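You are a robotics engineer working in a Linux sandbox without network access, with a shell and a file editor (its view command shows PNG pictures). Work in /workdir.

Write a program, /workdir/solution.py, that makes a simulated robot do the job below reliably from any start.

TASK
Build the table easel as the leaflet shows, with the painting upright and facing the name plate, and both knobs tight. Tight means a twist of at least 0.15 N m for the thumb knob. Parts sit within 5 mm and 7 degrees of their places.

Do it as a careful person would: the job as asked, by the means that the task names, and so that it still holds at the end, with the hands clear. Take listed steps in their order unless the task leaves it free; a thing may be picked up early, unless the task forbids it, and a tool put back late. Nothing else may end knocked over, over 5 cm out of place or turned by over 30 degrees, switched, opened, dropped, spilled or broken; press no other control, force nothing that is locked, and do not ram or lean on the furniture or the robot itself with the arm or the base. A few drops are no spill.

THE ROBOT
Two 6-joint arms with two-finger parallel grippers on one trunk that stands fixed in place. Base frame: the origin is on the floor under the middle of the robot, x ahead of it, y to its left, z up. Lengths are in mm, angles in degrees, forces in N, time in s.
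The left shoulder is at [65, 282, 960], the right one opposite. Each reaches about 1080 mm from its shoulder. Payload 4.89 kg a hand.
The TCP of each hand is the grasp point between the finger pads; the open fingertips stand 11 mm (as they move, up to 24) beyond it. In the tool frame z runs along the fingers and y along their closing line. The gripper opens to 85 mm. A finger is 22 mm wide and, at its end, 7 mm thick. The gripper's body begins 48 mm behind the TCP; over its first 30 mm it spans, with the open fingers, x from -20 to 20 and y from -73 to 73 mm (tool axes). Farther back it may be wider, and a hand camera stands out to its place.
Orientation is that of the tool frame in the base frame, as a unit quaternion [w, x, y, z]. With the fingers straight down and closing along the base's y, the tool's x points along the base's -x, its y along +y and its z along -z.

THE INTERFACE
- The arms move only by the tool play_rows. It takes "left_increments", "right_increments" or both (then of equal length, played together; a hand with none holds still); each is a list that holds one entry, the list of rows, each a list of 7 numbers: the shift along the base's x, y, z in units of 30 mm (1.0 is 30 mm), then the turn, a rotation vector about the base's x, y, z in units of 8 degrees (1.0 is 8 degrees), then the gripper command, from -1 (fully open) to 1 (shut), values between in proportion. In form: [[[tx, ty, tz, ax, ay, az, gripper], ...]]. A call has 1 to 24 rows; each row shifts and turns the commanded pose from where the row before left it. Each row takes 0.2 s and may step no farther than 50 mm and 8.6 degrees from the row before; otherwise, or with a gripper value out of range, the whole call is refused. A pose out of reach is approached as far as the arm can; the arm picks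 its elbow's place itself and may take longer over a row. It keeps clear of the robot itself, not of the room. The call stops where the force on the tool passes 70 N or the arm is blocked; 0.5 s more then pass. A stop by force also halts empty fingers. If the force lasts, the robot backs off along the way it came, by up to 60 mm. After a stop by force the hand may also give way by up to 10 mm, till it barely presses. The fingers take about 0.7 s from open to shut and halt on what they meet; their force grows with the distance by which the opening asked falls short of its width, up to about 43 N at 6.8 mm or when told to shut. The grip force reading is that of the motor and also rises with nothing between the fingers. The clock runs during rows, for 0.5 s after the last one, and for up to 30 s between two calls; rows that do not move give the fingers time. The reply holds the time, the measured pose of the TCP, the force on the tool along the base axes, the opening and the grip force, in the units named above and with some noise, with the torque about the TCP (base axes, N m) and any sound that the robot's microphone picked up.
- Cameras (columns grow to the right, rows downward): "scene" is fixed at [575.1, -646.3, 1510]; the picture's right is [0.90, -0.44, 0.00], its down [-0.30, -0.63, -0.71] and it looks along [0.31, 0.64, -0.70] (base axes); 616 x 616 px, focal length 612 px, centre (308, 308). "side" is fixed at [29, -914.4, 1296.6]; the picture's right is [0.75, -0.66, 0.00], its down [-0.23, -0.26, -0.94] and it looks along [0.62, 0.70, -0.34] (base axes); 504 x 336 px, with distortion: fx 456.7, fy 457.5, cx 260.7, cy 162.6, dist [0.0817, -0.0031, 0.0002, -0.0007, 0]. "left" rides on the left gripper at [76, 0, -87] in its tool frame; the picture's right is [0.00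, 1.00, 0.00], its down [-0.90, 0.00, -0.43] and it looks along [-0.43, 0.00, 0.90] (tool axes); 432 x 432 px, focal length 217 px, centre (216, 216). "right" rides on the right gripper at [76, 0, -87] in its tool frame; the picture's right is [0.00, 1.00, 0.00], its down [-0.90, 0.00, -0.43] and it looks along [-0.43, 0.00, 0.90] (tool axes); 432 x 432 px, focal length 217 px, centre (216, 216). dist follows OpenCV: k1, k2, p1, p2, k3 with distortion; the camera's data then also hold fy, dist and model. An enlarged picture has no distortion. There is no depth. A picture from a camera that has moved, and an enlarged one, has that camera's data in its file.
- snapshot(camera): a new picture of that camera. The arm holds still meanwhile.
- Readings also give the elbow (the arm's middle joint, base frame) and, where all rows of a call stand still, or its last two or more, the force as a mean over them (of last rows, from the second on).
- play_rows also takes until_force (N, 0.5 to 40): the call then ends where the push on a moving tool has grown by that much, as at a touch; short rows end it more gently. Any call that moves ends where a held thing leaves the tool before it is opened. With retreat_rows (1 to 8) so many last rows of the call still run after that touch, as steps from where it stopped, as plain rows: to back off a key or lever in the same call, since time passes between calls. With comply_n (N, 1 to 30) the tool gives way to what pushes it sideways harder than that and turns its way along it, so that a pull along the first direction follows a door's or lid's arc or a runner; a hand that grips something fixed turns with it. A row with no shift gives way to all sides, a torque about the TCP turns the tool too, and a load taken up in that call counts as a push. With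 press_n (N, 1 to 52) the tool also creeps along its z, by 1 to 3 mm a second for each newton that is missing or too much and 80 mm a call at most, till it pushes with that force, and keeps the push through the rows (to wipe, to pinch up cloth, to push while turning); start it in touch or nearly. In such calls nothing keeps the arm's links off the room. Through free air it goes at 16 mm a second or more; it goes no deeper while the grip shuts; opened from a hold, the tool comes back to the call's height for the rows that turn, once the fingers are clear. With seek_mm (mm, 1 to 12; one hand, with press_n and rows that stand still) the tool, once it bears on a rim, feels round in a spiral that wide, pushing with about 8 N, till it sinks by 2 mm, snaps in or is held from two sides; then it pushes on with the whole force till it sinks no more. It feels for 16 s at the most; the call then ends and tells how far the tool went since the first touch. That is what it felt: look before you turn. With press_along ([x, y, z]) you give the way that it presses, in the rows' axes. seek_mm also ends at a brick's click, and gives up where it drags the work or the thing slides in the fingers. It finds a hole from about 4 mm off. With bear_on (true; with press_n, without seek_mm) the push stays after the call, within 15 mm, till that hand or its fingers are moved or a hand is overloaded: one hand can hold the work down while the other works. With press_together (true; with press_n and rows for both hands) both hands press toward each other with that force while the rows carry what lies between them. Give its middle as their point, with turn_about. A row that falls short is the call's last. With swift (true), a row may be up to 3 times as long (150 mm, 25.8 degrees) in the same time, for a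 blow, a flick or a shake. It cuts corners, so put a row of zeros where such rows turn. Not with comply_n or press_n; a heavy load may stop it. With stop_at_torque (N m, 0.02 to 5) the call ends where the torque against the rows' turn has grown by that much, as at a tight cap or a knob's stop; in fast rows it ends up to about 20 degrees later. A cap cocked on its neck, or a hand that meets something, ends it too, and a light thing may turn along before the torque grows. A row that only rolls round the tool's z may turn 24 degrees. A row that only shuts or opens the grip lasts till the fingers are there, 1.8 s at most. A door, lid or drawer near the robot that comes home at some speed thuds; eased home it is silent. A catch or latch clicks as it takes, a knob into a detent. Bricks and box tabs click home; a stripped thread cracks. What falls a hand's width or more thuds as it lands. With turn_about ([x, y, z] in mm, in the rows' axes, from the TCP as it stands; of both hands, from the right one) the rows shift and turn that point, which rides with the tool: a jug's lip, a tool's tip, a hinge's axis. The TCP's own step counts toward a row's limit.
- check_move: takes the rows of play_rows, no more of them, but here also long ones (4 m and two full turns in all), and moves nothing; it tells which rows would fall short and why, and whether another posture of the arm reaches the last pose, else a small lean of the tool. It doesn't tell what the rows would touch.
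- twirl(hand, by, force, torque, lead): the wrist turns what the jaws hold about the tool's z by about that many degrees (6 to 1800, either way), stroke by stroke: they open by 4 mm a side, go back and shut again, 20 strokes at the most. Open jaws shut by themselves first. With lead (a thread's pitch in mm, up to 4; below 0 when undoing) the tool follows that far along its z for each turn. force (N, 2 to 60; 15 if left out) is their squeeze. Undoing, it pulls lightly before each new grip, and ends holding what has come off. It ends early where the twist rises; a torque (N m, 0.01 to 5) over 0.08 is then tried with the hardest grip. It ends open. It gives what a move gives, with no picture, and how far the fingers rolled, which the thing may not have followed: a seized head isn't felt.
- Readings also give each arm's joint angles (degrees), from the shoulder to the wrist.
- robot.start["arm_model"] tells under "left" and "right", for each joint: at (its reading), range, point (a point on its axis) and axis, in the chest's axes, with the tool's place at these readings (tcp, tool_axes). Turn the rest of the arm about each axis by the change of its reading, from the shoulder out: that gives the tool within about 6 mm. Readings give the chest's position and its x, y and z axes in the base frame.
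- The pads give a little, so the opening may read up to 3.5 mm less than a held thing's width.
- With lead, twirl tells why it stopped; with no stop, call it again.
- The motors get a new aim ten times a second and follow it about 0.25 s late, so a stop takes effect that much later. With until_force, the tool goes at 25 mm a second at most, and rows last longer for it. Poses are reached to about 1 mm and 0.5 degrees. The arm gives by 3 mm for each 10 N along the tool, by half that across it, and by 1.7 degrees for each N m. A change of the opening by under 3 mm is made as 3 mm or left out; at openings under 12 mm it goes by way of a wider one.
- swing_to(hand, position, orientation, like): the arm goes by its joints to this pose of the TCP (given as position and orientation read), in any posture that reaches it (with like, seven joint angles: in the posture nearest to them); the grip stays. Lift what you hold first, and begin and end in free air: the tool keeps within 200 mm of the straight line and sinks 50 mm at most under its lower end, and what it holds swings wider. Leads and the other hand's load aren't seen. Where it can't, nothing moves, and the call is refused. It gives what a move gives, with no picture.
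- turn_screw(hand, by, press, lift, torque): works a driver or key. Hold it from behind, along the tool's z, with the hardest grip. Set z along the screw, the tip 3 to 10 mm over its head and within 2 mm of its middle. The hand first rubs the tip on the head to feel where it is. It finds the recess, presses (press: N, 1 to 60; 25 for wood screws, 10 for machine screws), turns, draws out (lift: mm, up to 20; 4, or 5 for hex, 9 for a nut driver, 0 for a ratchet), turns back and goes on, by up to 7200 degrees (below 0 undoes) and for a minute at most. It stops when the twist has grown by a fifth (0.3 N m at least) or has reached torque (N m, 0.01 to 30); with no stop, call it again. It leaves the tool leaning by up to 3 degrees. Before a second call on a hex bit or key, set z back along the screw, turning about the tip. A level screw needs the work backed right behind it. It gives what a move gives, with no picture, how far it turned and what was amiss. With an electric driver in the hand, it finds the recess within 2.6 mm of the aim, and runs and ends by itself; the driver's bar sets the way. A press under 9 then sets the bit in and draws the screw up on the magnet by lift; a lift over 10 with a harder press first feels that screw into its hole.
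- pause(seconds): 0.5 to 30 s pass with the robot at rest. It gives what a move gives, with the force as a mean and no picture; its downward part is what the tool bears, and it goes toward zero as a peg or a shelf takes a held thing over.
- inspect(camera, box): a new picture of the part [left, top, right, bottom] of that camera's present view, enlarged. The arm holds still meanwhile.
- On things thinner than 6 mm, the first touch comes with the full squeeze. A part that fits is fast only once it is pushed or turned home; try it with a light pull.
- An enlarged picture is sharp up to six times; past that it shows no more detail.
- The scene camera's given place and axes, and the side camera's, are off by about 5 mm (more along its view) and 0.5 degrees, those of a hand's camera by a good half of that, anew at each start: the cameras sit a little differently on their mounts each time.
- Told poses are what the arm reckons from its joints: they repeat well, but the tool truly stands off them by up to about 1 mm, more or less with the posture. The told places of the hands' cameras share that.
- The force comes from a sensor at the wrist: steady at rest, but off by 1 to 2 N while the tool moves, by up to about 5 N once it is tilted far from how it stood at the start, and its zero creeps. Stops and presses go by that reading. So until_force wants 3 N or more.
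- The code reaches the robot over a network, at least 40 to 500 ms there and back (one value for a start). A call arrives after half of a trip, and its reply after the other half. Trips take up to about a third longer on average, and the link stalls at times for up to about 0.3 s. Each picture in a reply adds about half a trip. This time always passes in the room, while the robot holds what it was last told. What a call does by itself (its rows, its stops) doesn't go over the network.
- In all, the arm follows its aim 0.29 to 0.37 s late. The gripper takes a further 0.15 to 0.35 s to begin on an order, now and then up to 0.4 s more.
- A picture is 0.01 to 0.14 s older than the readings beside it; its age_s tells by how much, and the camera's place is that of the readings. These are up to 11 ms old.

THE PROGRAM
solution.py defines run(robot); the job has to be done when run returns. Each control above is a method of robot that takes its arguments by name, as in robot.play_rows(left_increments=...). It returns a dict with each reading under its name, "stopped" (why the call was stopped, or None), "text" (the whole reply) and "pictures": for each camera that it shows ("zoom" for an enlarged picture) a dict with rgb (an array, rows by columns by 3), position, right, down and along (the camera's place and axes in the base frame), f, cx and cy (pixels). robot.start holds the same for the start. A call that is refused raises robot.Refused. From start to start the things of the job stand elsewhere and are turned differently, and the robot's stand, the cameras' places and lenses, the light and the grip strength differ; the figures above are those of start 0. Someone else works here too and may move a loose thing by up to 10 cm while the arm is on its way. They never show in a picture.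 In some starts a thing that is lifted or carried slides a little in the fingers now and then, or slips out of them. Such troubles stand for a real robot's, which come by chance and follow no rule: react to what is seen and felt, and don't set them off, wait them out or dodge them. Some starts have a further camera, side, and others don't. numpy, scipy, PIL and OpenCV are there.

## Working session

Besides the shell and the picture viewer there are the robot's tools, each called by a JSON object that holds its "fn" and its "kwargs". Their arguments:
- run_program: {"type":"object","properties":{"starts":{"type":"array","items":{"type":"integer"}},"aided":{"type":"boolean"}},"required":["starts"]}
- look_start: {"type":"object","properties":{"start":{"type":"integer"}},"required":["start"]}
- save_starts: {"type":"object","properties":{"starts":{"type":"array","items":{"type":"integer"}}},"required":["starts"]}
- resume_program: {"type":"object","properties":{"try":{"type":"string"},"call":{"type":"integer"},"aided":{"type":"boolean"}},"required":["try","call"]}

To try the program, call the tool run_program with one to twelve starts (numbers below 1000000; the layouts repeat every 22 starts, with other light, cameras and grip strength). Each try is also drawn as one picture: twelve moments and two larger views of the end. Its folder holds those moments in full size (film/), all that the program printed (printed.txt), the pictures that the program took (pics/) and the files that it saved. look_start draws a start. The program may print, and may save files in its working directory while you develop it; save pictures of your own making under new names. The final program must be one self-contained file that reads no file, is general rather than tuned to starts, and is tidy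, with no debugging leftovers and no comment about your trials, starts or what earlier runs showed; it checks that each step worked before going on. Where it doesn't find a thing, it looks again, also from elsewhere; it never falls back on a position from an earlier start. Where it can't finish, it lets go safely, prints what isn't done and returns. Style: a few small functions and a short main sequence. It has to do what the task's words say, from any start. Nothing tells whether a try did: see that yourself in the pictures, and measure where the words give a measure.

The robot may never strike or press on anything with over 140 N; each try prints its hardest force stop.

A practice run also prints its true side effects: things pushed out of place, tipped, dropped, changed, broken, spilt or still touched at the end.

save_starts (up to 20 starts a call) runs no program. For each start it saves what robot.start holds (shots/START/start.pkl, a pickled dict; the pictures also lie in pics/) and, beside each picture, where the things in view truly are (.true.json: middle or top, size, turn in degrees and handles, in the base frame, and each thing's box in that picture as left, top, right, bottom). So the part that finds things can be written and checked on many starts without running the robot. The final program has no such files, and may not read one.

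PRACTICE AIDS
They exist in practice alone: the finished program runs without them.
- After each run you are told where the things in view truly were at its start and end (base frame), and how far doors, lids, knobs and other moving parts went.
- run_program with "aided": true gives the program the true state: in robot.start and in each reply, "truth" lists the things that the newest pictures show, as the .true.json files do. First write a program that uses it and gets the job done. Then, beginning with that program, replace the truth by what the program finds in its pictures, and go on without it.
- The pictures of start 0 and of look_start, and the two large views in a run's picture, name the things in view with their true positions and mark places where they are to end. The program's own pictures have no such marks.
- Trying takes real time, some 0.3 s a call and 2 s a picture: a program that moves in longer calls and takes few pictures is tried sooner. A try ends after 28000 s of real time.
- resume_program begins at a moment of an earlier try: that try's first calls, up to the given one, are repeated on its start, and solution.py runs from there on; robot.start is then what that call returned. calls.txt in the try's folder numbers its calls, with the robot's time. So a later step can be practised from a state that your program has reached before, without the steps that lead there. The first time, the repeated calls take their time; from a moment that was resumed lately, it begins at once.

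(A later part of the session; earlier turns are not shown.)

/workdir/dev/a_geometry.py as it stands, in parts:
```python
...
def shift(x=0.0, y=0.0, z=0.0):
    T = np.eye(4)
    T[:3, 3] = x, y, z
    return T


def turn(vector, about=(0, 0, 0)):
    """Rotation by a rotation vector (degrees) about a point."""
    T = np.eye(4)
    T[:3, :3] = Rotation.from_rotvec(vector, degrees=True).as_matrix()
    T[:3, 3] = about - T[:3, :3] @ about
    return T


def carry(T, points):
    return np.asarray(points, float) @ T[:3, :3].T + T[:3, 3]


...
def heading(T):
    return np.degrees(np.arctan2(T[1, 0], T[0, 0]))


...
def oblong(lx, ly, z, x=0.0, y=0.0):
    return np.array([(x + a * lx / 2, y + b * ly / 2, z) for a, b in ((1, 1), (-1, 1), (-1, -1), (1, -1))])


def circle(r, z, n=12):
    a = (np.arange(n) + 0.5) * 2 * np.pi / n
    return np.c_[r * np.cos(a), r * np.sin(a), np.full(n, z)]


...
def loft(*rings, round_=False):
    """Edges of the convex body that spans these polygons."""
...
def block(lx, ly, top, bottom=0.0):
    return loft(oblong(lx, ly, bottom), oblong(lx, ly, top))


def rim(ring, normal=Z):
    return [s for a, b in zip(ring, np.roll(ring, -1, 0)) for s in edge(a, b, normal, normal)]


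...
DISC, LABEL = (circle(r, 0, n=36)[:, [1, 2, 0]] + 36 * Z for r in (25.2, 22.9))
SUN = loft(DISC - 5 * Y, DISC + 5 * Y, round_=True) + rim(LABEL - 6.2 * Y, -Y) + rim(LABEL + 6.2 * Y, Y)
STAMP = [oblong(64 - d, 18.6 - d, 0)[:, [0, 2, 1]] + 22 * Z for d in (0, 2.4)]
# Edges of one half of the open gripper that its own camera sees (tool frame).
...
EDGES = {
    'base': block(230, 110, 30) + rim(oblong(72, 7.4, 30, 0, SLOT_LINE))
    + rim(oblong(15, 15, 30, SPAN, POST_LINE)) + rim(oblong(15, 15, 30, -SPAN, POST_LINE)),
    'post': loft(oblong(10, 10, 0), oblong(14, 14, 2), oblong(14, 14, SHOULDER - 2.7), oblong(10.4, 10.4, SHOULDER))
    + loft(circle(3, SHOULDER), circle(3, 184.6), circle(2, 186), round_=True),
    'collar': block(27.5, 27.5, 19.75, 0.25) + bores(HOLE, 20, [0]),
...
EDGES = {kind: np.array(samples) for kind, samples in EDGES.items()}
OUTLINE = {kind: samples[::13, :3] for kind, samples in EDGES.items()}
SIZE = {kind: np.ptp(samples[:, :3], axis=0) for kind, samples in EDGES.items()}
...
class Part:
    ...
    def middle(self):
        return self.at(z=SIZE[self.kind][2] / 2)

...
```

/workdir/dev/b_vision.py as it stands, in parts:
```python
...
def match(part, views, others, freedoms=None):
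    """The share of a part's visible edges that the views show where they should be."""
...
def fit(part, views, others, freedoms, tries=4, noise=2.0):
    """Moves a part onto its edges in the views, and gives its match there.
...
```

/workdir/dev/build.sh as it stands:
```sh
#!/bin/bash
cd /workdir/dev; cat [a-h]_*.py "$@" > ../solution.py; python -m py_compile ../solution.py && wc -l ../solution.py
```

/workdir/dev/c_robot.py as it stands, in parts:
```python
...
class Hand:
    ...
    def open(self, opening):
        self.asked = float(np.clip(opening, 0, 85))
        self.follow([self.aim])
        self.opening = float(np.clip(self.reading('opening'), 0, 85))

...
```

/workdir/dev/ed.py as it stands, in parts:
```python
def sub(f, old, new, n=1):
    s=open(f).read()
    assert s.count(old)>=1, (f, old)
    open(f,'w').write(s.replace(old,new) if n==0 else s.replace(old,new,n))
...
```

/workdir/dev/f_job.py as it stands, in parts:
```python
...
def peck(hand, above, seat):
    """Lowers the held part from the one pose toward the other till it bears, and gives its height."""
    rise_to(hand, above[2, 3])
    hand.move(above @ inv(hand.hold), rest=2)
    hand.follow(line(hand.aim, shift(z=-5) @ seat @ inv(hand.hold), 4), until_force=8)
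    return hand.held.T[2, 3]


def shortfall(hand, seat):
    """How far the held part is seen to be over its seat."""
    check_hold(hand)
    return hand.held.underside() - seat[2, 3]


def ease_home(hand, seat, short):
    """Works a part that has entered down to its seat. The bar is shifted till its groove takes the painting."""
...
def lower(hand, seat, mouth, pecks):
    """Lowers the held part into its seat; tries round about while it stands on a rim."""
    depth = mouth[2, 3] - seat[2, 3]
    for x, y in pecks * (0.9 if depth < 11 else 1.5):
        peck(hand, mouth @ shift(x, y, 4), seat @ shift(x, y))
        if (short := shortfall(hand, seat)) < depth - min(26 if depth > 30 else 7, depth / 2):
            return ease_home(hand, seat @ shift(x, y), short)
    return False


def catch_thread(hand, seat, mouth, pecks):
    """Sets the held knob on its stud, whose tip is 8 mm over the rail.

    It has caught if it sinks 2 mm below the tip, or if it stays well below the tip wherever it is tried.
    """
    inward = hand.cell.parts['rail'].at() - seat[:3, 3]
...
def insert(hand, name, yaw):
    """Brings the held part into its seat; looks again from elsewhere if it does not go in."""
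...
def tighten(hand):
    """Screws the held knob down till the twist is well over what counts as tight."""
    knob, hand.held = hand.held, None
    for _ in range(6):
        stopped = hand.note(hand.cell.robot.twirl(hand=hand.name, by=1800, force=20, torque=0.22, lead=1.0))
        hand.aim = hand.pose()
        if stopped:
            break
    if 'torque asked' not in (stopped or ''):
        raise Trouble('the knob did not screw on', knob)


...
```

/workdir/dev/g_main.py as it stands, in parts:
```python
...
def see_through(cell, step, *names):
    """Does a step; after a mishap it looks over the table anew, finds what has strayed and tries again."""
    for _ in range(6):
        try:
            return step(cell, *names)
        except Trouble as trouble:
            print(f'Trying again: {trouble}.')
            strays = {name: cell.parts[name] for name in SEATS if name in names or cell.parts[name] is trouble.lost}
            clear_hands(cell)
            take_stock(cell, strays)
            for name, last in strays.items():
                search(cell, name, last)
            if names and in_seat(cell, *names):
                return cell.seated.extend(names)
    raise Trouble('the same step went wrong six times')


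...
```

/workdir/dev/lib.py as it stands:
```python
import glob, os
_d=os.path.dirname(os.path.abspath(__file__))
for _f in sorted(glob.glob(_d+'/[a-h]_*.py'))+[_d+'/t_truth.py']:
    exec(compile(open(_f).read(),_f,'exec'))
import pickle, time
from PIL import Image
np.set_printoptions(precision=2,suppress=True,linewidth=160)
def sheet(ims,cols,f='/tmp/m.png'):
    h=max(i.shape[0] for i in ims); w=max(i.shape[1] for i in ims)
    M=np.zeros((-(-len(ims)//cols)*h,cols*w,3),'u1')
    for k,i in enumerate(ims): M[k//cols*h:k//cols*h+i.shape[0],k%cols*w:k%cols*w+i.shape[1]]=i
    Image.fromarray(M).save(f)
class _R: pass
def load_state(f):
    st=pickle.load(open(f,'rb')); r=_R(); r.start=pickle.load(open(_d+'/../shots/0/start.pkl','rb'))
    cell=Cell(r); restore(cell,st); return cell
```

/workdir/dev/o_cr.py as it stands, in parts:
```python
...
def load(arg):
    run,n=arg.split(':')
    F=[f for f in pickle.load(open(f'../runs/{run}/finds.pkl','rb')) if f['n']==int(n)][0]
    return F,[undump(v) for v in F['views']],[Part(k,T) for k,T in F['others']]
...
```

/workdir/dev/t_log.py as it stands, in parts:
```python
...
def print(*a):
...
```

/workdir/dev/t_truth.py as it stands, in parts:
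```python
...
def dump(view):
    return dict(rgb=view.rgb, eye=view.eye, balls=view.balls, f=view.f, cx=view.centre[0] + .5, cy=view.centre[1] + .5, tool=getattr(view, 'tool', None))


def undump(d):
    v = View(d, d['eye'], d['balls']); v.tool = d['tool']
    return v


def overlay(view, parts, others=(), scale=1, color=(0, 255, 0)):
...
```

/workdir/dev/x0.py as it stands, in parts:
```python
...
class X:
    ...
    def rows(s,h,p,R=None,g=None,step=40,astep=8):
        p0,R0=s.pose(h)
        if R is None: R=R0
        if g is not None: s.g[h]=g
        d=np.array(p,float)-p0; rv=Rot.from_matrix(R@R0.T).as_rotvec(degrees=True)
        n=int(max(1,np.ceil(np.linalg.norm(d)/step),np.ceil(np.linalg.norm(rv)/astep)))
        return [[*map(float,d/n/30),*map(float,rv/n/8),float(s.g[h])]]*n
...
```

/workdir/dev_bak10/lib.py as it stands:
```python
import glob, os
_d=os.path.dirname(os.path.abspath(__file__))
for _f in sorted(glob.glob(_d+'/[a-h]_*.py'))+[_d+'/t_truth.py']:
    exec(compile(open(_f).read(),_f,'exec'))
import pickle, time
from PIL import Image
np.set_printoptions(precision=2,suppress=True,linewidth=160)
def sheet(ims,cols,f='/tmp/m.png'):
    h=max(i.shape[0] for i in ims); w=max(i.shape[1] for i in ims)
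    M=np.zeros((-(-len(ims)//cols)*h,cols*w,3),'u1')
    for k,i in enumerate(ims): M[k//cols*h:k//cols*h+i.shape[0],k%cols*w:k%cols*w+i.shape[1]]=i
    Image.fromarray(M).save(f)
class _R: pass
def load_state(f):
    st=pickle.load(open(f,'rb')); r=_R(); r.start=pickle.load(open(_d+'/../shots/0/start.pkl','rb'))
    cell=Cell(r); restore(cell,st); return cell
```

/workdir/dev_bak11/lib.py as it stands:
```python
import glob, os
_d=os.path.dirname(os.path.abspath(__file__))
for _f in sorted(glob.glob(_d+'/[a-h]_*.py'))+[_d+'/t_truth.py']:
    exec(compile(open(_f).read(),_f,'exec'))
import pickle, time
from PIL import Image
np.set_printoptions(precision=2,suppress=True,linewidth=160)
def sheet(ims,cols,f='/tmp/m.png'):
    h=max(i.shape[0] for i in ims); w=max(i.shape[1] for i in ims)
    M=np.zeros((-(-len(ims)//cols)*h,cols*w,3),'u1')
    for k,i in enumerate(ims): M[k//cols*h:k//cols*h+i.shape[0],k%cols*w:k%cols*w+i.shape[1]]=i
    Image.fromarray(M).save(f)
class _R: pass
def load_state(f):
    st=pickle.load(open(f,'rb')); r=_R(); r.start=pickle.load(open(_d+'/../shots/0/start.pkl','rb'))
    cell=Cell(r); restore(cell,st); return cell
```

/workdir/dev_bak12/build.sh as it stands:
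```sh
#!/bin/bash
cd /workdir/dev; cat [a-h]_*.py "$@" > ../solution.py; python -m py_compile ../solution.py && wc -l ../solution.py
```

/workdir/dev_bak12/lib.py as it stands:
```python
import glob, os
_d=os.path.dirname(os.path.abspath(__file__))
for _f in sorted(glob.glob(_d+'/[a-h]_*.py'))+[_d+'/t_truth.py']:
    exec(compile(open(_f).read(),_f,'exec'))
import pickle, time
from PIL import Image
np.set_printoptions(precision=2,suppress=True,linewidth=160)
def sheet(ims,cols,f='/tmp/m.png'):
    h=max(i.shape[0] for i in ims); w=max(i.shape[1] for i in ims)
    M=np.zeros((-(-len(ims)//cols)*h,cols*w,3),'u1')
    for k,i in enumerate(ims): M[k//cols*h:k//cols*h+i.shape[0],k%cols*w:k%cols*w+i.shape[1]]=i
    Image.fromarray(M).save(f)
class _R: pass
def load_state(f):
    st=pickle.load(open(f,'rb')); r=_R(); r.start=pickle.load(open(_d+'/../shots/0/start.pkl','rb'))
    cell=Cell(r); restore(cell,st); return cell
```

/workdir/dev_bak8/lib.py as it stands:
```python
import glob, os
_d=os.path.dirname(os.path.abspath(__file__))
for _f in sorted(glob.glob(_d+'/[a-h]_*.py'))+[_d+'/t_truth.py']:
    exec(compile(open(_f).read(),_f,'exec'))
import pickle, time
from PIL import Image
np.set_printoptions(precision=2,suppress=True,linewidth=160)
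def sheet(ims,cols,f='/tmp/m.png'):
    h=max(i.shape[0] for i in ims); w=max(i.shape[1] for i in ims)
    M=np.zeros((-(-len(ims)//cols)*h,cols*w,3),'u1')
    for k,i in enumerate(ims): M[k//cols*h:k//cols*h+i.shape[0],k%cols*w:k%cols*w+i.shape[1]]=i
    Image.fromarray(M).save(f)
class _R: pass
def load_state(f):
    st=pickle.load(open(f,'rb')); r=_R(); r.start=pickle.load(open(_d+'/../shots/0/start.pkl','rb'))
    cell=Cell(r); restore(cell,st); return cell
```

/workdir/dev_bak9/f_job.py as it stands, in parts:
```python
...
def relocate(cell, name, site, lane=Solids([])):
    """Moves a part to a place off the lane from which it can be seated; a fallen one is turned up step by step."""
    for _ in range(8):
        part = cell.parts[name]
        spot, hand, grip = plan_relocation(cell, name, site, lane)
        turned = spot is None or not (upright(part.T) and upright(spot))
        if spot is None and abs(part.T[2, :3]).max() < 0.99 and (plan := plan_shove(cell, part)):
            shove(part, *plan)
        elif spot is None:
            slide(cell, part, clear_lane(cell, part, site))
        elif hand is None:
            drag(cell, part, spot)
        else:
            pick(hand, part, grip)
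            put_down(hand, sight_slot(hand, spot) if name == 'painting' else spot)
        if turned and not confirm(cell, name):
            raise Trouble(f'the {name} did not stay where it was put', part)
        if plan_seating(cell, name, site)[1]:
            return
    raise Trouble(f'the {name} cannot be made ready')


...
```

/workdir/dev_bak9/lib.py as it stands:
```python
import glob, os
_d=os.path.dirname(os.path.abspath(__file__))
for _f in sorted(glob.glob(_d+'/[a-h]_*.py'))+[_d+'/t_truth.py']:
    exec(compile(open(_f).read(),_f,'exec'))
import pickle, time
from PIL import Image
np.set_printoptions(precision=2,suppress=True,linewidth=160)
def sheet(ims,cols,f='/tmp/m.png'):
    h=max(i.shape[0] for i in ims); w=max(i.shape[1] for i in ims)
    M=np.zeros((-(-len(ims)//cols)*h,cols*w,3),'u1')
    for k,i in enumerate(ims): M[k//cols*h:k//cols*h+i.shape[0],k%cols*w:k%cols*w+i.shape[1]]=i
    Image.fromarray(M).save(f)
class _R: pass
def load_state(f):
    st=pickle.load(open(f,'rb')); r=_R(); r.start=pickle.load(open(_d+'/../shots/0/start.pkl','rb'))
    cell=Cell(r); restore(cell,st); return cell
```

```bash
cd /workdir/dev && cat > o_cr3.py <<'EOF'
from lib import *
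import sys
D=[]
for f in sorted(glob.glob('../runs/03[2-7]_*/fits.pkl')):
    try: F=pickle.load(open(f,'rb'))
    except Exception: continue
    for d in F:
        if d['kind']=='crest' and d['caller'] in('locate','take') and d['truth'] and norm(Part('crest',d['before']).middle()-d['truth']['centre'])<8 and not d['truth'].get('tilt'):
            d['run']=f.split('/')[2]; D.append(d)
pickle.dump(D,open('/tmp/crest.pkl','wb')); print(len(D))
EOF
python o_cr3.py
cat > o_cr4.py <<'EOF'
from lib import *
import sys
D=pickle.load(open('/tmp/crest.pkl','rb'))
def ring(r): return circle(r, 0, n=36)[:, [1, 2, 0]] + 36 * Z
def mk(sun):
    return np.array(loft(oblong(18, 4, 0), oblong(20.3, 6.3, 1.5), oblong(20.3, 6.3, 9)) + block(29.4, 12.6, 15.7, 9) + [s for s in sun if s[2] > 15.7])
def outline(s): 
    s=np.array(s); s[:,12]=1; return list(s)
V={'v0':SUN,
 'loft':loft(LABEL-6.2*Y,DISC-5*Y,DISC+5*Y,LABEL+6.2*Y,round_=True),
 'loft_out':outline(loft(LABEL-6.2*Y,DISC-5*Y,DISC+5*Y,LABEL+6.2*Y,round_=True)),
 'cham':outline(loft(ring(24.2)-6*Y,DISC-5*Y,DISC+5*Y,ring(24.2)+6*Y,round_=True))+ rim(LABEL - 6.2 * Y, -Y) + rim(LABEL + 6.2 * Y, Y),
 'cham2':outline(loft(ring(24)-6*Y,DISC-4.8*Y,DISC+4.8*Y,ring(24)+6*Y,round_=True)),
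 'wide':loft(ring(24.8)-5.8*Y,ring(24.8)+5.8*Y,round_=True)+ rim(LABEL - 6.2 * Y, -Y) + rim(LABEL + 6.2 * Y, Y),
}
for name in sys.argv[1:]:
    EDGES['crest']=mk(V[name]); R=[]; ims=[]
    for d in D:
        views=[undump(v) for v in d['views']]; others=[Part(*o) for o in d['others']]; part=Part('crest',d['before'])
        q=fit(part,views,others,d['freedoms']); t=d['truth']
        R.append((q,norm((part.middle()-t['centre'])[:2]),abs((heading(part.T)-t['yaw']+90)%180-90),d['caller']=='take'))
        ims.append(cv2.resize(overlay(views[0],[part],others,2),(320,320),interpolation=cv2.INTER_AREA))
    R=np.array(R)
    for k in (0,1):
        r=R[R[:,3]==k]; print(name,'take' if k else 'locate',len(r),'q',np.percentile(r[:,0],(0,10,50)),'xy',np.percentile(r[:,1],(50,90,100)),'yaw',np.percentile(r[:,2],(50,90,100)))
    sheet([ims[i] for i in np.argsort(R[:,0])[:12]],6,f'/tmp/c_{name}.png')
EOF
(python o_cr4.py v0 loft loft_out > /tmp/a.txt & python o_cr4.py cham cham2 wide > /tmp/b.txt; wait; cat /tmp/a.txt /tmp/b.txt)
```

```text
62
v0 locate 41 q [0.33 0.39 0.53] xy [1.26 5.81 7.12] yaw [0.38 2.27 4.3 ]
v0 take 21 q [0.52 0.59 0.66] xy [1.49 2.61 4.25] yaw [0.44 3.69 4.39]
loft locate 41 q [0.56 0.63 0.74] xy [1.01 1.75 1.98] yaw [0.28 0.53 0.65]
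loft take 21 q [0.6  0.65 0.82] xy [1.05 1.76 1.98] yaw [0.36 3.01 3.87]
loft_out locate 41 q [0.58 0.64 0.76] xy [1.   1.78 1.99] yaw [0.32 0.57 0.66]
loft_out take 21 q [0.66 0.73 0.9 ] xy [1.09 1.76 1.95] yaw [0.38 3.12 3.95]
cham locate 41 q [0.56 0.6  0.67] xy [1.07 1.86 2.07] yaw [0.33 0.84 2.33]
cham take 21 q [0.66 0.71 0.9 ] xy [1.1  1.78 2.02] yaw [0.39 3.23 3.91]
cham2 locate 41 q [0.59 0.61 0.67] xy [1.08 2.   2.14] yaw [0.33 1.99 2.36]
cham2 take 21 q [0.65 0.68 0.9 ] xy [1.11 1.76 2.06] yaw [0.38 3.22 3.98]
wide locate 41 q [0.35 0.51 0.6 ] xy [1.52 4.42 6.35] yaw [0.51 1.47 3.28]
wide take 21 q [0.54 0.62 0.7 ] xy [1.13 2.29 4.59] yaw [0.3  3.25 4.  ]
```

```bash
cd /workdir/dev && cat > o_bar.py <<'EOF'
from lib import *
import sys
for f in sorted(glob.glob('../runs/03[2-7]_*/fits.pkl')):
    try: F=pickle.load(open(f,'rb'))
    except Exception: continue
    pt=None; rows=[]
    for d in F:
        if d['kind']=='painting' and d['caller']=='locate' and d['truth'] and d['truth']['centre'][2]>840: pt=d
        if d['kind']=='bar' and d['caller']=='check_hold' and d['truth'] and pt and 870<d['truth']['centre'][2]<905:
            P=shift(*pt['truth']['centre'])@turn(heading(pt['after'])*Z)
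            base=[T for k,T in d['others'] if k=='base'][0]
            c=carry(inv(P),d['truth']['centre']); ax=inv(P)[:3,:3]@d['after'][:3,0]; ax*=np.sign(ax[0])
            tool_=carry(inv(P),d['views'][0]['tool'][:3,3])
            rows.append('#%d z%.0f x%.1f y%.1f tilt%.1f yaw%.1f grip x%.0f'%(d['n'],d['truth']['centre'][2]-885,c[0],c[1],np.degrees(ax[2]),np.degrees(ax[1]),tool_[0]))
    if rows:
        print(f.split('/')[2],'painting tilt',pt['truth'].get('tilt'),'in base',carry(inv(base),pt['truth']['centre'])[:2],len(rows),' | '.join(rows[:9] if len(rows)<10 else rows[:8]+rows[-4:]))
EOF
python o_bar.py
```

```text
033_start138 painting tilt 0 in base [2.35 5.08] 1 #70 z0 x-0.0 y0.0 tilt0.1 yaw0.3 grip x1
033_start141 painting tilt 0 in base [0.09 7.86] 2 #87 z4 x0.9 y-0.5 tilt-3.6 yaw-0.1 grip x-19 | #88 z0 x-0.5 y-0.9 tilt0.3 yaw-0.6 grip x-22
033_start142 painting tilt 0 in base [1.16 5.57] 2 #84 z4 x-2.0 y-0.2 tilt3.8 yaw-1.0 grip x4 | #85 z0 x2.1 y-0.8 tilt-0.1 yaw-0.7 grip x9
033_start143 painting tilt 0 in base [0.23 6.5 ] 2 #74 z5 x-0.3 y-0.9 tilt2.6 yaw0.0 grip x-1 | #75 z0 x0.9 y-0.3 tilt0.5 yaw0.0 grip x2
033_start144 painting tilt 0 in base [-1.6   9.41] 1 #58 z0 x-0.8 y1.2 tilt-0.1 yaw-0.6 grip x-1
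033_start145 painting tilt 0 in base [-0.82  9.23] 1 #85 z0 x-0.4 y1.4 tilt-0.0 yaw0.2 grip x-2
033_start146 painting tilt 0 in base [1.37 7.12] 1 #64 z0 x-1.0 y1.0 tilt-0.2 yaw-0.0 grip x-7
033_start147 painting tilt 0 in base [1.87 6.77] 1 #92 z0 x0.8 y1.1 tilt-0.0 yaw0.7 grip x0
033_start148 painting tilt 90 in base [0.56 8.02] 1 #83 z0 x0.6 y0.8 tilt0.4 yaw-14.3 grip x0
037_start162 painting tilt 0 in base [0.25 9.4 ] 1 #54 z0 x0.1 y2.2 tilt0.2 yaw0.2 grip x-0
037_start163 painting tilt 0 in base [0.49 5.  ] 1 #56 z0 x-0.3 y-2.2 tilt-0.3 yaw-0.2 grip x2
037_start164 painting tilt 0 in base [0.   6.62] 1 #64 z0 x-1.0 y-0.1 tilt-0.2 yaw0.3 grip x-0
037_start165 painting tilt 6 in base [3.86 2.18] 53 #68 z10 x-2.7 y-1.4 tilt1.9 yaw0.1 grip x-1 | #69 z11 x-2.2 y-2.2 tilt1.9 yaw0.4 grip x1 | #70 z11 x-0.4 y-1.3 tilt1.7 yaw0.2 grip x3 | #71 z11 x-2.2 y-4.5 tilt1.8 yaw-0.2 grip x2 | #72 z11 x-2.2 y-0.0 tilt1.7 yaw-1.1 grip x3 | #73 z11 x0.0 y-4.5 tilt1.4 yaw-1.4 grip x4 | #74 z11 x-0.5 y0.9 tilt1.7 yaw-1.4 grip x5 | #78 z10 x-2.2 y-0.0 tilt1.6 yaw-1.7 grip x4 | #162 z11 x0.4 y8.1 tilt1.3 yaw-1.8 grip x1 | #163 z11 x2.7 y8.1 tilt1.3 yaw-2.2 grip x3 | #164 z5 x2.7 y8.1 tilt-3.6 yaw-2.8 grip x4 | #165 z0 x-1.4 y7.2 tilt0.6 yaw-3.0 grip x-2
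037_start166 painting tilt 0 in base [1.12 4.34] 1 #50 z0 x-0.8 y1.2 tilt0.1 yaw0.3 grip x-2
037_start167 painting tilt 0 in base [0.27 7.47] 1 #50 z0 x-0.4 y1.3 tilt0.2 yaw0.8 grip x-1
037_start168 painting tilt 0 in base [1.29 8.13] 2 #50 z5 x-2.0 y0.9 tilt3.8 yaw-0.2 grip x-2 | #51 z0 x-0.0 y1.0 tilt0.1 yaw-0.0 grip x1
037_start169 painting tilt 0 in base [-0.13  8.07] 1 #49 z0 x0.0 y0.0 tilt0.0 yaw0.8 grip x1
037_start170 painting tilt 0 in base [-1.24  6.47] 2 #52 z4 x2.2 y0.1 tilt-4.0 yaw0.5 grip x3 | #53 z0 x-0.0 y0.0 tilt0.0 yaw-0.0 grip x-1
037_start171 painting tilt 0 in base [2.17 6.34] 1 #55 z0 x-0.4 y2.2 tilt-0.1 yaw0.5 grip x-21
037_start172 painting tilt 0 in base [-0.36  9.5 ] 1 #50 z0 x1.5 y-1.4 tilt0.1 yaw-0.2 grip x-11
037_start173 painting tilt 0 in base [1.83 8.42] 1 #52 z0 x-1.0 y-0.1 tilt0.0 yaw-0.5 grip x-2
```

```bash
cd /workdir/dev && sed -i "s/^ 'cham':/ 'lor':outline(loft(LABEL-6.2*Y,DISC-5*Y,DISC+5*Y,LABEL+6.2*Y,round_=True))+ rim(LABEL - 6.2 * Y, -Y) + rim(LABEL + 6.2 * Y, Y),\n 'cham':/" o_cr4.py && python o_cr4.py lor; sed -e "s/in('locate','take')/in('check_hold',)/; s/crest.pkl/crest2.pkl/; s/ and not d\['truth'\].get('tilt')//" o_cr3.py > o_cr5.py; python o_cr5.py; sed -e "s/crest.pkl/crest2.pkl/; s/for k in (0,1)/for k in (0,)/; s#/tmp/c_#/tmp/h_#" o_cr4.py > o_cr6.py; (python o_cr6.py v0 loft > /tmp/a.txt & python o_cr6.py loft_out lor > /tmp/b.txt; wait; cat /tmp/a.txt /tmp/b.txt)
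```

```text
lor locate 41 q [0.58 0.64 0.76] xy [1.   1.78 1.99] yaw [0.32 0.57 0.66]
lor take 21 q [0.66 0.73 0.9 ] xy [1.09 1.76 1.95] yaw [0.38 3.12 3.95]
74
v0 locate 74 q [0.61 0.72 0.79] xy [0.91 1.75 2.53] yaw [0.28 0.52 1.2 ]
loft locate 74 q [0.64 0.73 0.79] xy [0.92 1.72 1.91] yaw [0.24 0.56 1.16]
loft_out locate 74 q [0.63 0.73 0.8 ] xy [0.94 1.75 1.96] yaw [0.26 0.6  1.17]
lor locate 74 q [0.63 0.73 0.8 ] xy [0.93 1.75 1.96] yaw [0.26 0.6  1.17]
```

```bash
cd /workdir && awk '/pick painting/{p=1} p{print} /== state painting/{exit}' runs/037_start165/log.txt | cut -c1-175 | grep -v "off aim"; grep -h "painting" runs/03[2-7]_*/log.txt | grep "check_hold\|locate" | awk '{ if ($0 ~ /z\[79[0-9].0, (89[0-9]|9[0-9][0-9])/) print }' | cut -c1-170 | head -30; grep -n "SEATS\b.*=\|ENTRY.*=" -A4 dev/d_plan.py | head -20
```

```text
  pick painting right lean 0 w 6 cost 0.0 at [ 920.86 -219.98  746.21] -103
    fit#51 [242] t=508 locate painting q=0.94 moved [ 0.07  1.78 -0.04] [-0.04 -0.04  0.09] err [-0.19  1.81  0.17] yaw -102.7/-103.0 z[746.0, 836.0]
    fit#52 [244] t=510 take painting q=0.90 moved [ 0.26  0.01 -0.09] [-0.    0.04  0.04] err [0.11 1.82 0.08] yaw -102.6/-103.0 z[746.0, 836.0]
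    fit#53 [252] t=526 sight_bearer ledge q=0.96 moved [ 0.9  -1.19 -0.2 ] [ 0.09 -0.1   0.05] err [ 0.27  0.45 -0.2 ] yaw -116.6/63.0 z[790.0, 808.0]
    fit#54 [253] t=526 check_hold painting q=0.96 moved [-0.06 -0.01  0.06] [-0.24  0.17  0.05] err [ 1.   -0.11  0.75] yaw 63.4/63.0 z[822.0, 913.0]
      [257] stop: stopped in row 6 (right hand): the force on the tool changed by as muc F [-0.6, 0.3, 1.0] M [0.02, -0.07, 0.04] op 5.9
   peck above seat 5.5
    fit#55 [258] t=533 check_hold painting q=0.98 moved [-0.16  0.11 -0.  ] [0.09 0.14 0.03] err [ 0.69 -0.8   0.84] yaw 63.3/63.0 z[796.0, 898.0]
   shortfall 12.7
      [261] stop: stopped in row 4 (right hand): the force on the tool changed by as muc F [-0.4, 0.5, -0.2] M [-0.1, -0.11, 0.05] op 5.9
   peck above seat 12.0
    fit#56 [262] t=538 check_hold painting q=1.00 moved [ 0.31  0.03 -0.11] [-0.05 -0.2   0.06] err [ 1.38 -0.44  0.62] yaw 63.5/63.0 z[807.0, 898.0]
   shortfall 11.8
      [265] stop: stopped in row 6 (right hand): the force on the tool changed by as muc F [-0.7, 0.5, 0.0] M [-0.07, -0.04, 0.01] op 5.9
   peck above seat 5.8
    fit#57 [266] t=542 check_hold painting q=0.97 moved [ 0.07  0.02 -0.03] [ 0.1  -0.04 -0.16] err [ 1.53 -0.7   0.67] yaw 63.2/63.0 z[796.0, 898.0]
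   shortfall 12.6
      [269] stop: stopped in row 6 (right hand): the force on the tool changed by as muc F [-0.4, 0.6, 0.9] M [-0.12, -0.15, 0.02] op 5.9
   peck above seat 5.9
    fit#58 [270] t=547 check_hold painting q=0.99 moved [-0.03  0.11 -0.01] [ 0.06 -0.03  0.03] err [-0.21 -2.17 -0.42] yaw 63.3/63.0 z[796.0, 898.0]
   shortfall 7.9
      [273] stop: stopped in row 6 (right hand): the force on the tool changed by as muc F [-0.7, 0.9, 1.2] M [-0.06, -0.16, 0.04] op 5.9
   peck above seat 5.4
    fit#59 [274] t=552 check_hold painting q=0.99 moved [ 0.03 -0.03  0.02] [-0.01  0.01  0.05] err [-0.5  -3.54 -0.6 ] yaw 63.3/63.0 z[796.0, 898.0]
   shortfall 6.0
      [277] stop: stopped in row 4 (right hand): the force on the tool changed by as muc F [-0.8, 1.0, 0.0] M [-0.08, -0.15, 0.04] op 5.9
   peck above seat 5.6
    fit#60 [278] t=556 check_hold painting q=1.00 moved [ 0.03 -0.01  0.02] [ 0.01 -0.   -0.04] err [-0.47 -2.43 -1.47] yaw 63.3/63.0 z[796.0, 898.0]
   shortfall 6.1
      [281] stop: stopped in row 4 (right hand): the force on the tool changed by as muc F [-1.0, 1.0, 0.2] M [-0.13, -0.11, 0.05] op 5.9
   peck above seat 4.5
    fit#61 [282] t=560 check_hold painting q=1.00 moved [-0.01  0.11 -0.07] [ 0.06 -0.03  0.05] err [-0.69 -3.31 -0.87] yaw 63.4/63.0 z[796.0, 898.0]
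   shortfall 5.8
    fit#62 [287] t=565 locate painting q=0.79 moved [1.84 2.64 0.04] [ 0.03  0.05 -0.13] err [ 0.15 -2.93 -5.96] yaw 63.2/63.0 z[796.0, 898.0]
== state painting call 287 t 565.4 real 18
    fit#57 [265] t=605 check_hold painting q=0.94 moved [ 0.04 -0.14  0.15] [-0.1   0.03  0.08] err [ 0.24 -1.16  1.12] yaw 90.9/-60.0 z[796.0, 926.0]
    fit#59 [279] t=664 locate painting q=0.93 moved [ 1.66 -1.32 -0.04] [-0.06 -0.02 -1.56] err [ 1.33  0.73 -0.38] yaw 105.7/31.0 z[796.0, 926.0]
    fit#69 [325] t=780 check_hold painting q=0.99 moved [0.07 0.05 0.02] [ 0.05 -0.01  0.06] err [-0.03  0.51  0.74] yaw 121.2/121.0 z[799.0, 901.0]
    fit#61 [333] t=955 check_hold painting q=0.98 moved [-0.06  0.08  0.02] [ 0.09 -0.01 -0.07] err [ 1.34 -0.14  1.18] yaw 19.6/19.0 z[799.0, 898.0]
    fit#57 [268] t=656 check_hold painting q=0.99 moved [ 0.04  0.01 -0.03] [-0.02 -0.01  0.04] err [0.53 1.41 1.04] yaw 122.8/-68.0 z[796.0, 928.0]
    fit#59 [284] t=726 locate painting q=0.96 moved [2.35 0.56 0.12] [-0.14 -0.02 -0.09] err [0.75 0.57 0.25] yaw -82.8/-150.0 z[796.0, 926.0]
    fit#68 [378] t=1046 check_hold painting q=0.97 moved [-0.14 -0.01  0.18] [0.02 0.07 0.03] err [-0.71  1.01  0.4 ] yaw -148.5/159.0 z[796.0, 926.0]
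    fit#70 [393] t=1112 locate painting q=1.00 moved [-0.03  0.36  0.07] [-0.01 -0.09  0.1 ] err [-0.75  0.   -0.04] yaw -9.2/80.0 z[796.0, 926.0]
    fit#58 [300] t=779 check_hold painting q=0.96 moved [0.01 0.09 0.03] [-0.34 -0.06 -0.19] err [-1.92 -0.69  0.66] yaw -47.5/21.0 z[796.0, 926.0]
    fit#60 [316] t=844 locate painting q=1.00 moved [-0.12 -0.47 -0.01] [-0.08 -0.07 -0.07] err [-0.17 -0.46 -0.22] yaw -50.9/-156.0 z[796.0, 926.0]
    fit#59 [307] t=720 check_hold painting q=0.85 moved [-0.14 -0.44 -0.17] [-0.25  0.08  0.06] err [0.11 1.69 2.33] yaw -126.7/-127.0 z[799.0, 898.0]
    fit#55 [258] t=533 check_hold painting q=0.98 moved [-0.16  0.11 -0.  ] [0.09 0.14 0.03] err [ 0.69 -0.8   0.84] yaw 63.3/63.0 z[796.0, 898.0]
    fit#57 [266] t=542 check_hold painting q=0.97 moved [ 0.07  0.02 -0.03] [ 0.1  -0.04 -0.16] err [ 1.53 -0.7   0.67] yaw 63.2/63.0 z[796.0, 898.0]
    fit#58 [270] t=547 check_hold painting q=0.99 moved [-0.03  0.11 -0.01] [ 0.06 -0.03  0.03] err [-0.21 -2.17 -0.42] yaw 63.3/63.0 z[796.0, 898.0]
    fit#59 [274] t=552 check_hold painting q=0.99 moved [ 0.03 -0.03  0.02] [-0.01  0.01  0.05] err [-0.5  -3.54 -0.6 ] yaw 63.3/63.0 z[796.0, 898.0]
    fit#60 [278] t=556 check_hold painting q=1.00 moved [ 0.03 -0.01  0.02] [ 0.01 -0.   -0.04] err [-0.47 -2.43 -1.47] yaw 63.3/63.0 z[796.0, 898.0]
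    fit#61 [282] t=560 check_hold painting q=1.00 moved [-0.01  0.11 -0.07] [ 0.06 -0.03  0.05] err [-0.69 -3.31 -0.87] yaw 63.4/63.0 z[796.0, 898.0]
    fit#62 [287] t=565 locate painting q=0.79 moved [1.84 2.64 0.04] [ 0.03  0.05 -0.13] err [ 0.15 -2.93 -5.96] yaw 63.2/63.0 z[796.0, 898.0]
7:SEATS = {
8-    'post 1': (SPAN, POST_LINE, SOCKET), 'post 2': (-SPAN, POST_LINE, SOCKET),
9-    'collar 1': (SPAN, POST_LINE, 30), 'collar 2': (-SPAN, POST_LINE, 30),
10-    'ledge': (0, POST_LINE, 50),
11-    'painting': (0, POST_LINE, 56),
--
19:ENTRY = {'post': 30, 'painting': 68, 'crest': SOCKET + SHOULDER + 12, 'plate': 30}
20-ENTRY.update(dict.fromkeys(('collar', 'ledge', 'bar', 'rail', 'knob'), SOCKET + 186))
21-# Turns about z under which a part looks the same.
22-ALIKE = {'post': (0, 90, 180, 270), 'collar': (0, 90, 180, 270), 'knob': range(0, 360, 30),
23-         'ledge': (0, 180), 'bar': (0, 180), 'rail': (0, 180), 'crest': (0, 180)}
```

```bash
cd /workdir && python - <<'EOF'
import glob,re,collections,numpy as np
R=collections.defaultdict(list)
for f in sorted(glob.glob('/workdir/runs/03[2-7]_*/log.txt')):
    seq=[]
    for l in open(f):
        if l.startswith('  pick'): seq=[]
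        m=re.match(r'\s+peck above seat (\S+)',l)
        if m: h=float(m[1])
        m=re.match(r'\s+shortfall (\S+)',l)
        if m: seq.append((h,float(m[1])))
        m=re.match(r'== state (post|collar|ledge|painting|bar|rail|crest|plate)',l)
        if m and seq: R[m[1]].append((seq,f.split('/')[3]))
for k,v in R.items():
    a=np.array([s[-1] for s,_ in v]); n=np.array([len(s) for s,_ in v])
    print(k,len(a),'reckoned',np.sort(a[:,0])[[0,len(a)//2,-3,-2,-1]],'seen',np.sort(a[:,1])[[0,len(a)//2,-4,-3,-2,-1]],'pecks',np.sort(n)[::-1][:10])
for k in ('painting','post','ledge','collar','crest','rail'):
    for s,r in R[k]:
        if len(s)>1: print(k,r,s[:12])
EOF
sed -n 1,30p dev/d_plan.py
```

```text
painting 21 reckoned [-0.1  0.7  2.6  2.6  4.5] seen [-0.2  1.8  2.8  4.5  5.8  9.1] pecks [7 5 4 3 2 2 2 2 2 1]
post 62 reckoned [-0.2  1.3  3.2  3.7  4.3] seen [0.  1.5 3.3 3.4 3.5 3.5] pecks [4 3 3 3 3 3 3 2 2 1]
collar 47 reckoned [-0.1  0.5  2.   3.2  4.8] seen [-0.2  0.8  1.6  1.6  1.9  2.2] pecks [1 1 1 1 1 1 1 1 1 1]
ledge 23 reckoned [-0.7  0.1  0.4  0.4  0.9] seen [-0.7  0.6  1.2  1.2  1.6  1.6] pecks [2 1 1 1 1 1 1 1 1 1]
bar 22 reckoned [-0.6  0.4  0.8  0.9  1. ] seen [0.1 1.2 2.1 2.5 2.5 2.5] pecks [4 2 2 2 2 2 2 1 1 1]
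rail 19 reckoned [-1.1  0.2  0.7  0.8  1.2] seen [-0.8  0.8  1.6  1.6  2.1  2.4] pecks [3 2 1 1 1 1 1 1 1 1]
crest 12 reckoned [-0.7 -0.   0.3  0.3  0.9] seen [-0.2  0.6  0.8  0.9  1.   1.1] pecks [2 1 1 1 1 1 1 1 1 1]
plate 11 reckoned [-0.6 -0.1  0.3  0.3  0.4] seen [-0.4 -0.1  0.2  0.2  0.4  0.6] pecks [16 15 13 11  9  6  5  5  4  2]
painting 032_start127 [(7.6, 15.2), (0.6, 1.1)]
painting 033_start138 [(4.1, 3.4), (2.1, 2.8)]
painting 033_start141 [(10.3, 16.0), (0.6, 0.9)]
painting 033_start143 [(10.1, 14.4), (1.5, 2.4)]
painting 033_start144 [(10.9, 13.9), (12.0, 12.9), (10.9, 14.6), (0.3, 1.4)]
painting 033_start145 [(13.1, 14.0), (1.1, 2.3)]
painting 037_start162 [(12.1, 15.7), (13.9, 16.6), (2.5, 4.0), (2.0, 4.0), (2.6, 4.5)]
painting 037_start165 [(5.5, 12.7), (12.0, 11.8), (5.8, 12.6), (5.9, 7.9), (5.4, 6.0), (5.6, 6.1), (4.5, 5.8)]
painting 037_start170 [(1.3, 3.8), (2.7, 3.9), (2.6, 9.1)]
post 033_start139 [(3.5, 3.7), (3.9, 3.6), (3.2, 3.5)]
post 033_start139 [(25.7, 25.7), (1.9, 1.9)]
post 033_start142 [(3.5, 3.6), (4.1, 3.8), (3.7, 3.4)]
post 033_start147 [(33.3, 37.2), (35.1, 28.9), (25.1, 25.4), (1.7, 2.1)]
post 036_start154 [(2.6, 3.1), (2.9, 3.0), (3.1, 3.3)]
post 036_start154 [(2.6, 3.1), (3.3, 3.2), (2.8, 2.9)]
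post 036_start157 [(24.8, 24.5), (0.7, 1.3)]
post 037_start169 [(2.7, 3.6), (3.3, 3.5), (3.1, 3.5)]
post 037_start173 [(3.0, 3.5), (3.3, 3.0), (2.9, 3.3)]
ledge 033_start143 [(14.3, 14.7), (0.3, 0.6)]
crest 037_start173 [(7.7, 8.1), (-0.4, -0.2)]
rail 037_start162 [(10.5, 17.5), (0.4, 0.9)]
rail 037_start166 [(11.2, 22.5), (19.8, 20.2), (-0.3, 0.1)]


# ---------------------------------------------------------------- planning

SOCKET = 6.0                             # the sockets' floor above the table
# The leaflet's steps in order: each part's seat in the base's frame.
SEATS = {
    'post 1': (SPAN, POST_LINE, SOCKET), 'post 2': (-SPAN, POST_LINE, SOCKET),
    'collar 1': (SPAN, POST_LINE, 30), 'collar 2': (-SPAN, POST_LINE, 30),
    'ledge': (0, POST_LINE, 50),
    'painting': (0, POST_LINE, 56),
    'bar': (0, POST_LINE, 137),
    'rail': (0, POST_LINE, SOCKET + SHOULDER),
    'knob 1': (SPAN, POST_LINE, SOCKET + SHOULDER + 12), 'knob 2': (-SPAN, POST_LINE, SOCKET + SHOULDER + 12),
    'crest': (0, POST_LINE, SOCKET + SHOULDER + 3),
    'plate': (0, SLOT_LINE, 20),
}
# Heights above the table at which a part's underside is clear of everything that it goes onto.
ENTRY = {'post': 30, 'painting': 68, 'crest': SOCKET + SHOULDER + 12, 'plate': 30}
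ENTRY.update(dict.fromkeys(('collar', 'ledge', 'bar', 'rail', 'knob'), SOCKET + 186))
# Turns about z under which a part looks the same.
ALIKE = {'post': (0, 90, 180, 270), 'collar': (0, 90, 180, 270), 'knob': range(0, 360, 30),
         'ledge': (0, 180), 'bar': (0, 180), 'rail': (0, 180), 'crest': (0, 180)}
FLAT = ('collar', 'knob', 'ledge', 'bar', 'rail')
LIFT = 30.0


class Grip:
    """Where the tool stands in a part's frame, the width that it holds, and how awkward that is."""
```

```bash
cd /workdir/dev && python - <<'EOF'
from ed import sub
sub('a_geometry.py', '''SUN = loft(DISC - 5 * Y, DISC + 5 * Y, round_=True) + rim(LABEL - 6.2 * Y, -Y) + rim(LABEL + 6.2 * Y, Y)
''', '''SUN = [np.r_[s[:12], True] for s in loft(LABEL - 6.2 * Y, DISC - 5 * Y, DISC + 5 * Y, LABEL + 6.2 * Y)]
SUN += rim(LABEL - 6.2 * Y, -Y) + rim(LABEL + 6.2 * Y, Y)
''')
sub('f_job.py', '''    """Lowers the held part into its seat; tries round about while it stands on a rim."""
    depth = mouth[2, 3] - seat[2, 3]
    for x, y in pecks * (0.9 if depth < 11 else 1.5):
        peck(hand, mouth @ shift(x, y, 4), seat @ shift(x, y))
        if (short := shortfall(hand, seat)) < depth - min(26 if depth > 30 else 7, depth / 2):
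            return ease_home(hand, seat @ shift(x, y), short)
    return False
''', '''    """Lowers the held part into its seat; tries round about while it stands on a rim.

    In a shallow slot it may hang by one corner, so there the depth that is felt has to bear out what is seen.
    """
    depth = mouth[2, 3] - seat[2, 3]
    for x, y in pecks * (0.9 if depth < 11 else 1.5):
        felt = peck(hand, mouth @ shift(x, y, 4), seat @ shift(x, y)) - seat[2, 3]
        short = shortfall(hand, seat)
        if depth < 15 and (max(felt, 0) + short) / 2 < depth / 3:
            return True
        if depth >= 15 and short < depth - (26 if depth > 30 else 7):
            return ease_home(hand, seat @ shift(x, y), short)
    return False
''')
sub('g_main.py', 'for _ in range(6):', 'for _ in range(8):')
sub('g_main.py', "went wrong six times", "went wrong eight times")
EOF
grep -n "crest" d_plan.py e_find.py e_lost.py | cut -c1-170; python - <<'EOF'
import sys; sys.path.insert(0,'/workdir/dev')
from lib import *
print(SIZE['crest'],len(EDGES['crest']),len(OUTLINE['crest']))
EOF
ls o_stats.py o_f.py o_map.py; head -30 o_f2.py
```

```text
d_plan.py:15:    'crest': (0, POST_LINE, SOCKET + SHOULDER + 3),
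d_plan.py:19:ENTRY = {'post': 30, 'painting': 68, 'crest': SOCKET + SHOULDER + 12, 'plate': 30}
d_plan.py:23:         'ledge': (0, 180), 'bar': (0, 180), 'rail': (0, 180), 'crest': (0, 180)}
d_plan.py:69:    'crest': [Grip((0, 0, 42), yaw, lean, 12, 12) for yaw in (0, 180) for lean in (0, 15, 30, 40)]
d_plan.py:81:            'crest': [(0, 0, 36)], 'plate': [(0, 0, 20)], 'painting': list(product((0, -54, 54), [0], (79, 45, 11)))}
d_plan.py:84:RESTS |= {'post': RESTS['bar'][1:5], 'crest': (90 * X, -90 * X), 'plate': (0 * X, -90 * X, 90 * X, 180 * X)}
d_plan.py:215:        for name in ('plate', 'knob 1', 'knob 2', 'painting', 'crest', *list(SEATS)[:5], 'bar', 'rail'):
e_find.py:13:RACKS = {'post block': {'post 1': (55, 0, 6), 'post 2': (-55, 0, 6), 'crest': (0, 0, 17)},
[50.21 12.6  61.1 ] 2268 175
o_f.py
o_map.py
o_stats.py
from lib import *
import lib, sys
STAT=lib.STAT=[]
for run in sys.argv[1:]:
  for F in pickle.load(open(f'../runs/{run}/finds.pkl','rb'))[:22]:
    views=[undump(v) for v in F['views']]; others=[Part(k,T) for k,T in F['others']]; STAT.clear(); t=time.time()
    p=find_fallen(Part(F['kind'],F['last']),F['guesses'],views,F['centre'],others)
    print(run[-3:],F['n'],F['kind'],'f%d'%views[0].f,'FOUND' if p else 'none ',' | '.join('%.2f %s e%.0f'%(q,np.round(m,2),norm(s.middle()-F['t']['centre']) if F['t'] else -1) for q,m,s in STAT),flush=True)
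```

```bash
cd /workdir/dev && cat o_map.py | head -30; sed -n 1,200p e_find.py | grep -n "RACKS" ; ./build.sh; python /tmp/unused.py; awk 'length>120' ../solution.py; md5sum ../solution.py
```

```text
from o_plan import *
def draw(cell,extra=()):
    im=np.full((700,1500,3),255,'u1')
    px=lambda p:np.c_[750-p[:,1],1250-p[:,0]].astype(np.int32)
    cv2.rectangle(im,*map(tuple,px(cell.table).tolist()),(200,200,200),1)
    for y in (420,-420):
        for r in (830,900): cv2.circle(im,tuple(px(np.array([[60,y]]))[0].tolist()),r,(180,220,255),1)
    for n,p in list(cell.parts.items())+list(extra):
        cv2.polylines(im,[px(carry(p.T,oblong(*SIZE[p.kind][:2],0)))],True,(0,0,0) if n in cell.parts else (255,0,0),1)
        cv2.putText(im,n,tuple(px(p.at()[None])[0].tolist()),0,0.4,(0,100,0),1)
    return im
if __name__=='__main__':
    ims=[]
    for s in map(int,sys.argv[1:]):
        cell=layout(s); site,away=choose_site(cell); ims.append(draw(cell,[('site',Part('base',site))]))
        print({n:(p.at()[:2].round(),round(heading(p.T))) for n,p in cell.parts.items()})
    sheet(ims,1)
13:RACKS = {'post block': {'post 1': (55, 0, 6), 'post 2': (-55, 0, 6), 'crest': (0, 0, 17)},
70:    return peaks(score, yaws, 18 if kind in RACKS else 4)
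124:    names = ('base', 'ledge', 'bar', 'rail', *RACKS, 'collar 1', 'collar 2', 'knob 1', 'knob 2')
127:            riders = {n: at for n, at in RACKS.get(name, SEATS if name == 'base' else {}).items()
1958 ../solution.py
undefined set()
251c02ab368b947ab40290d987db151e  ../solution.py
```

```bash
cd /workdir/dev && sed -n 108,150p e_find.py; cp ../solution.py ../sol_v3.py; rm -rf ../dev_bak12; cp -r ../dev ../dev_bak12
```

```text
        freedoms = lying(part, 5, 4 if SIZE[kind][0] > 50 else 15, 1, 1)
        quality = fit(part, views, others + list(group.values()), freedoms, 1)
        group = {name: part} | {n: Part(kind_of(n), part.T @ shift(*at)) for n, at in riders.items()}
        shown = [match(group[n], views, others + [p for p in group.values() if p is not group[n]]) for n in riders]
        weights = [0.2 if n in strays else 1 for n in riders]
        support = (quality + np.average(shown, weights=weights)) / 2 if riders else quality
        if support > 0.6:
            unmoved = last is not None and norm(part.at() - last.at()) < 12
            best = max(best, (support + score / 2 + 0.3 * unmoved, group), key=lambda option: option[0])
    return best[1]


def identify(cell, overhead, strays=()):
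    """Finds all parts anew, the strays last, and gives the names of the others that it misses."""
    leaflet, missing = find_leaflet(overhead), []
    found = {'leaflet': leaflet} if leaflet else {}
    names = ('base', 'ledge', 'bar', 'rail', *RACKS, 'collar 1', 'collar 2', 'knob 1', 'knob 2')
    for name in sorted(names, key=strays.__contains__):
        if name not in cell.seated:
            riders = {n: at for n, at in RACKS.get(name, SEATS if name == 'base' else {}).items()
                      if (n in cell.seated) == (name == 'base')}
            twins = [part for n, part in cell.parts.items() if part.kind == kind_of(name) and n not in (name, *strays)]
            group = best_group(overhead, name, riders, strays, [*found.values(), *twins], cell.parts.get(name))
            missing += [] if group or name in strays else [name]
            found.update(group)
    cell.parts.update(found)
    return missing
```

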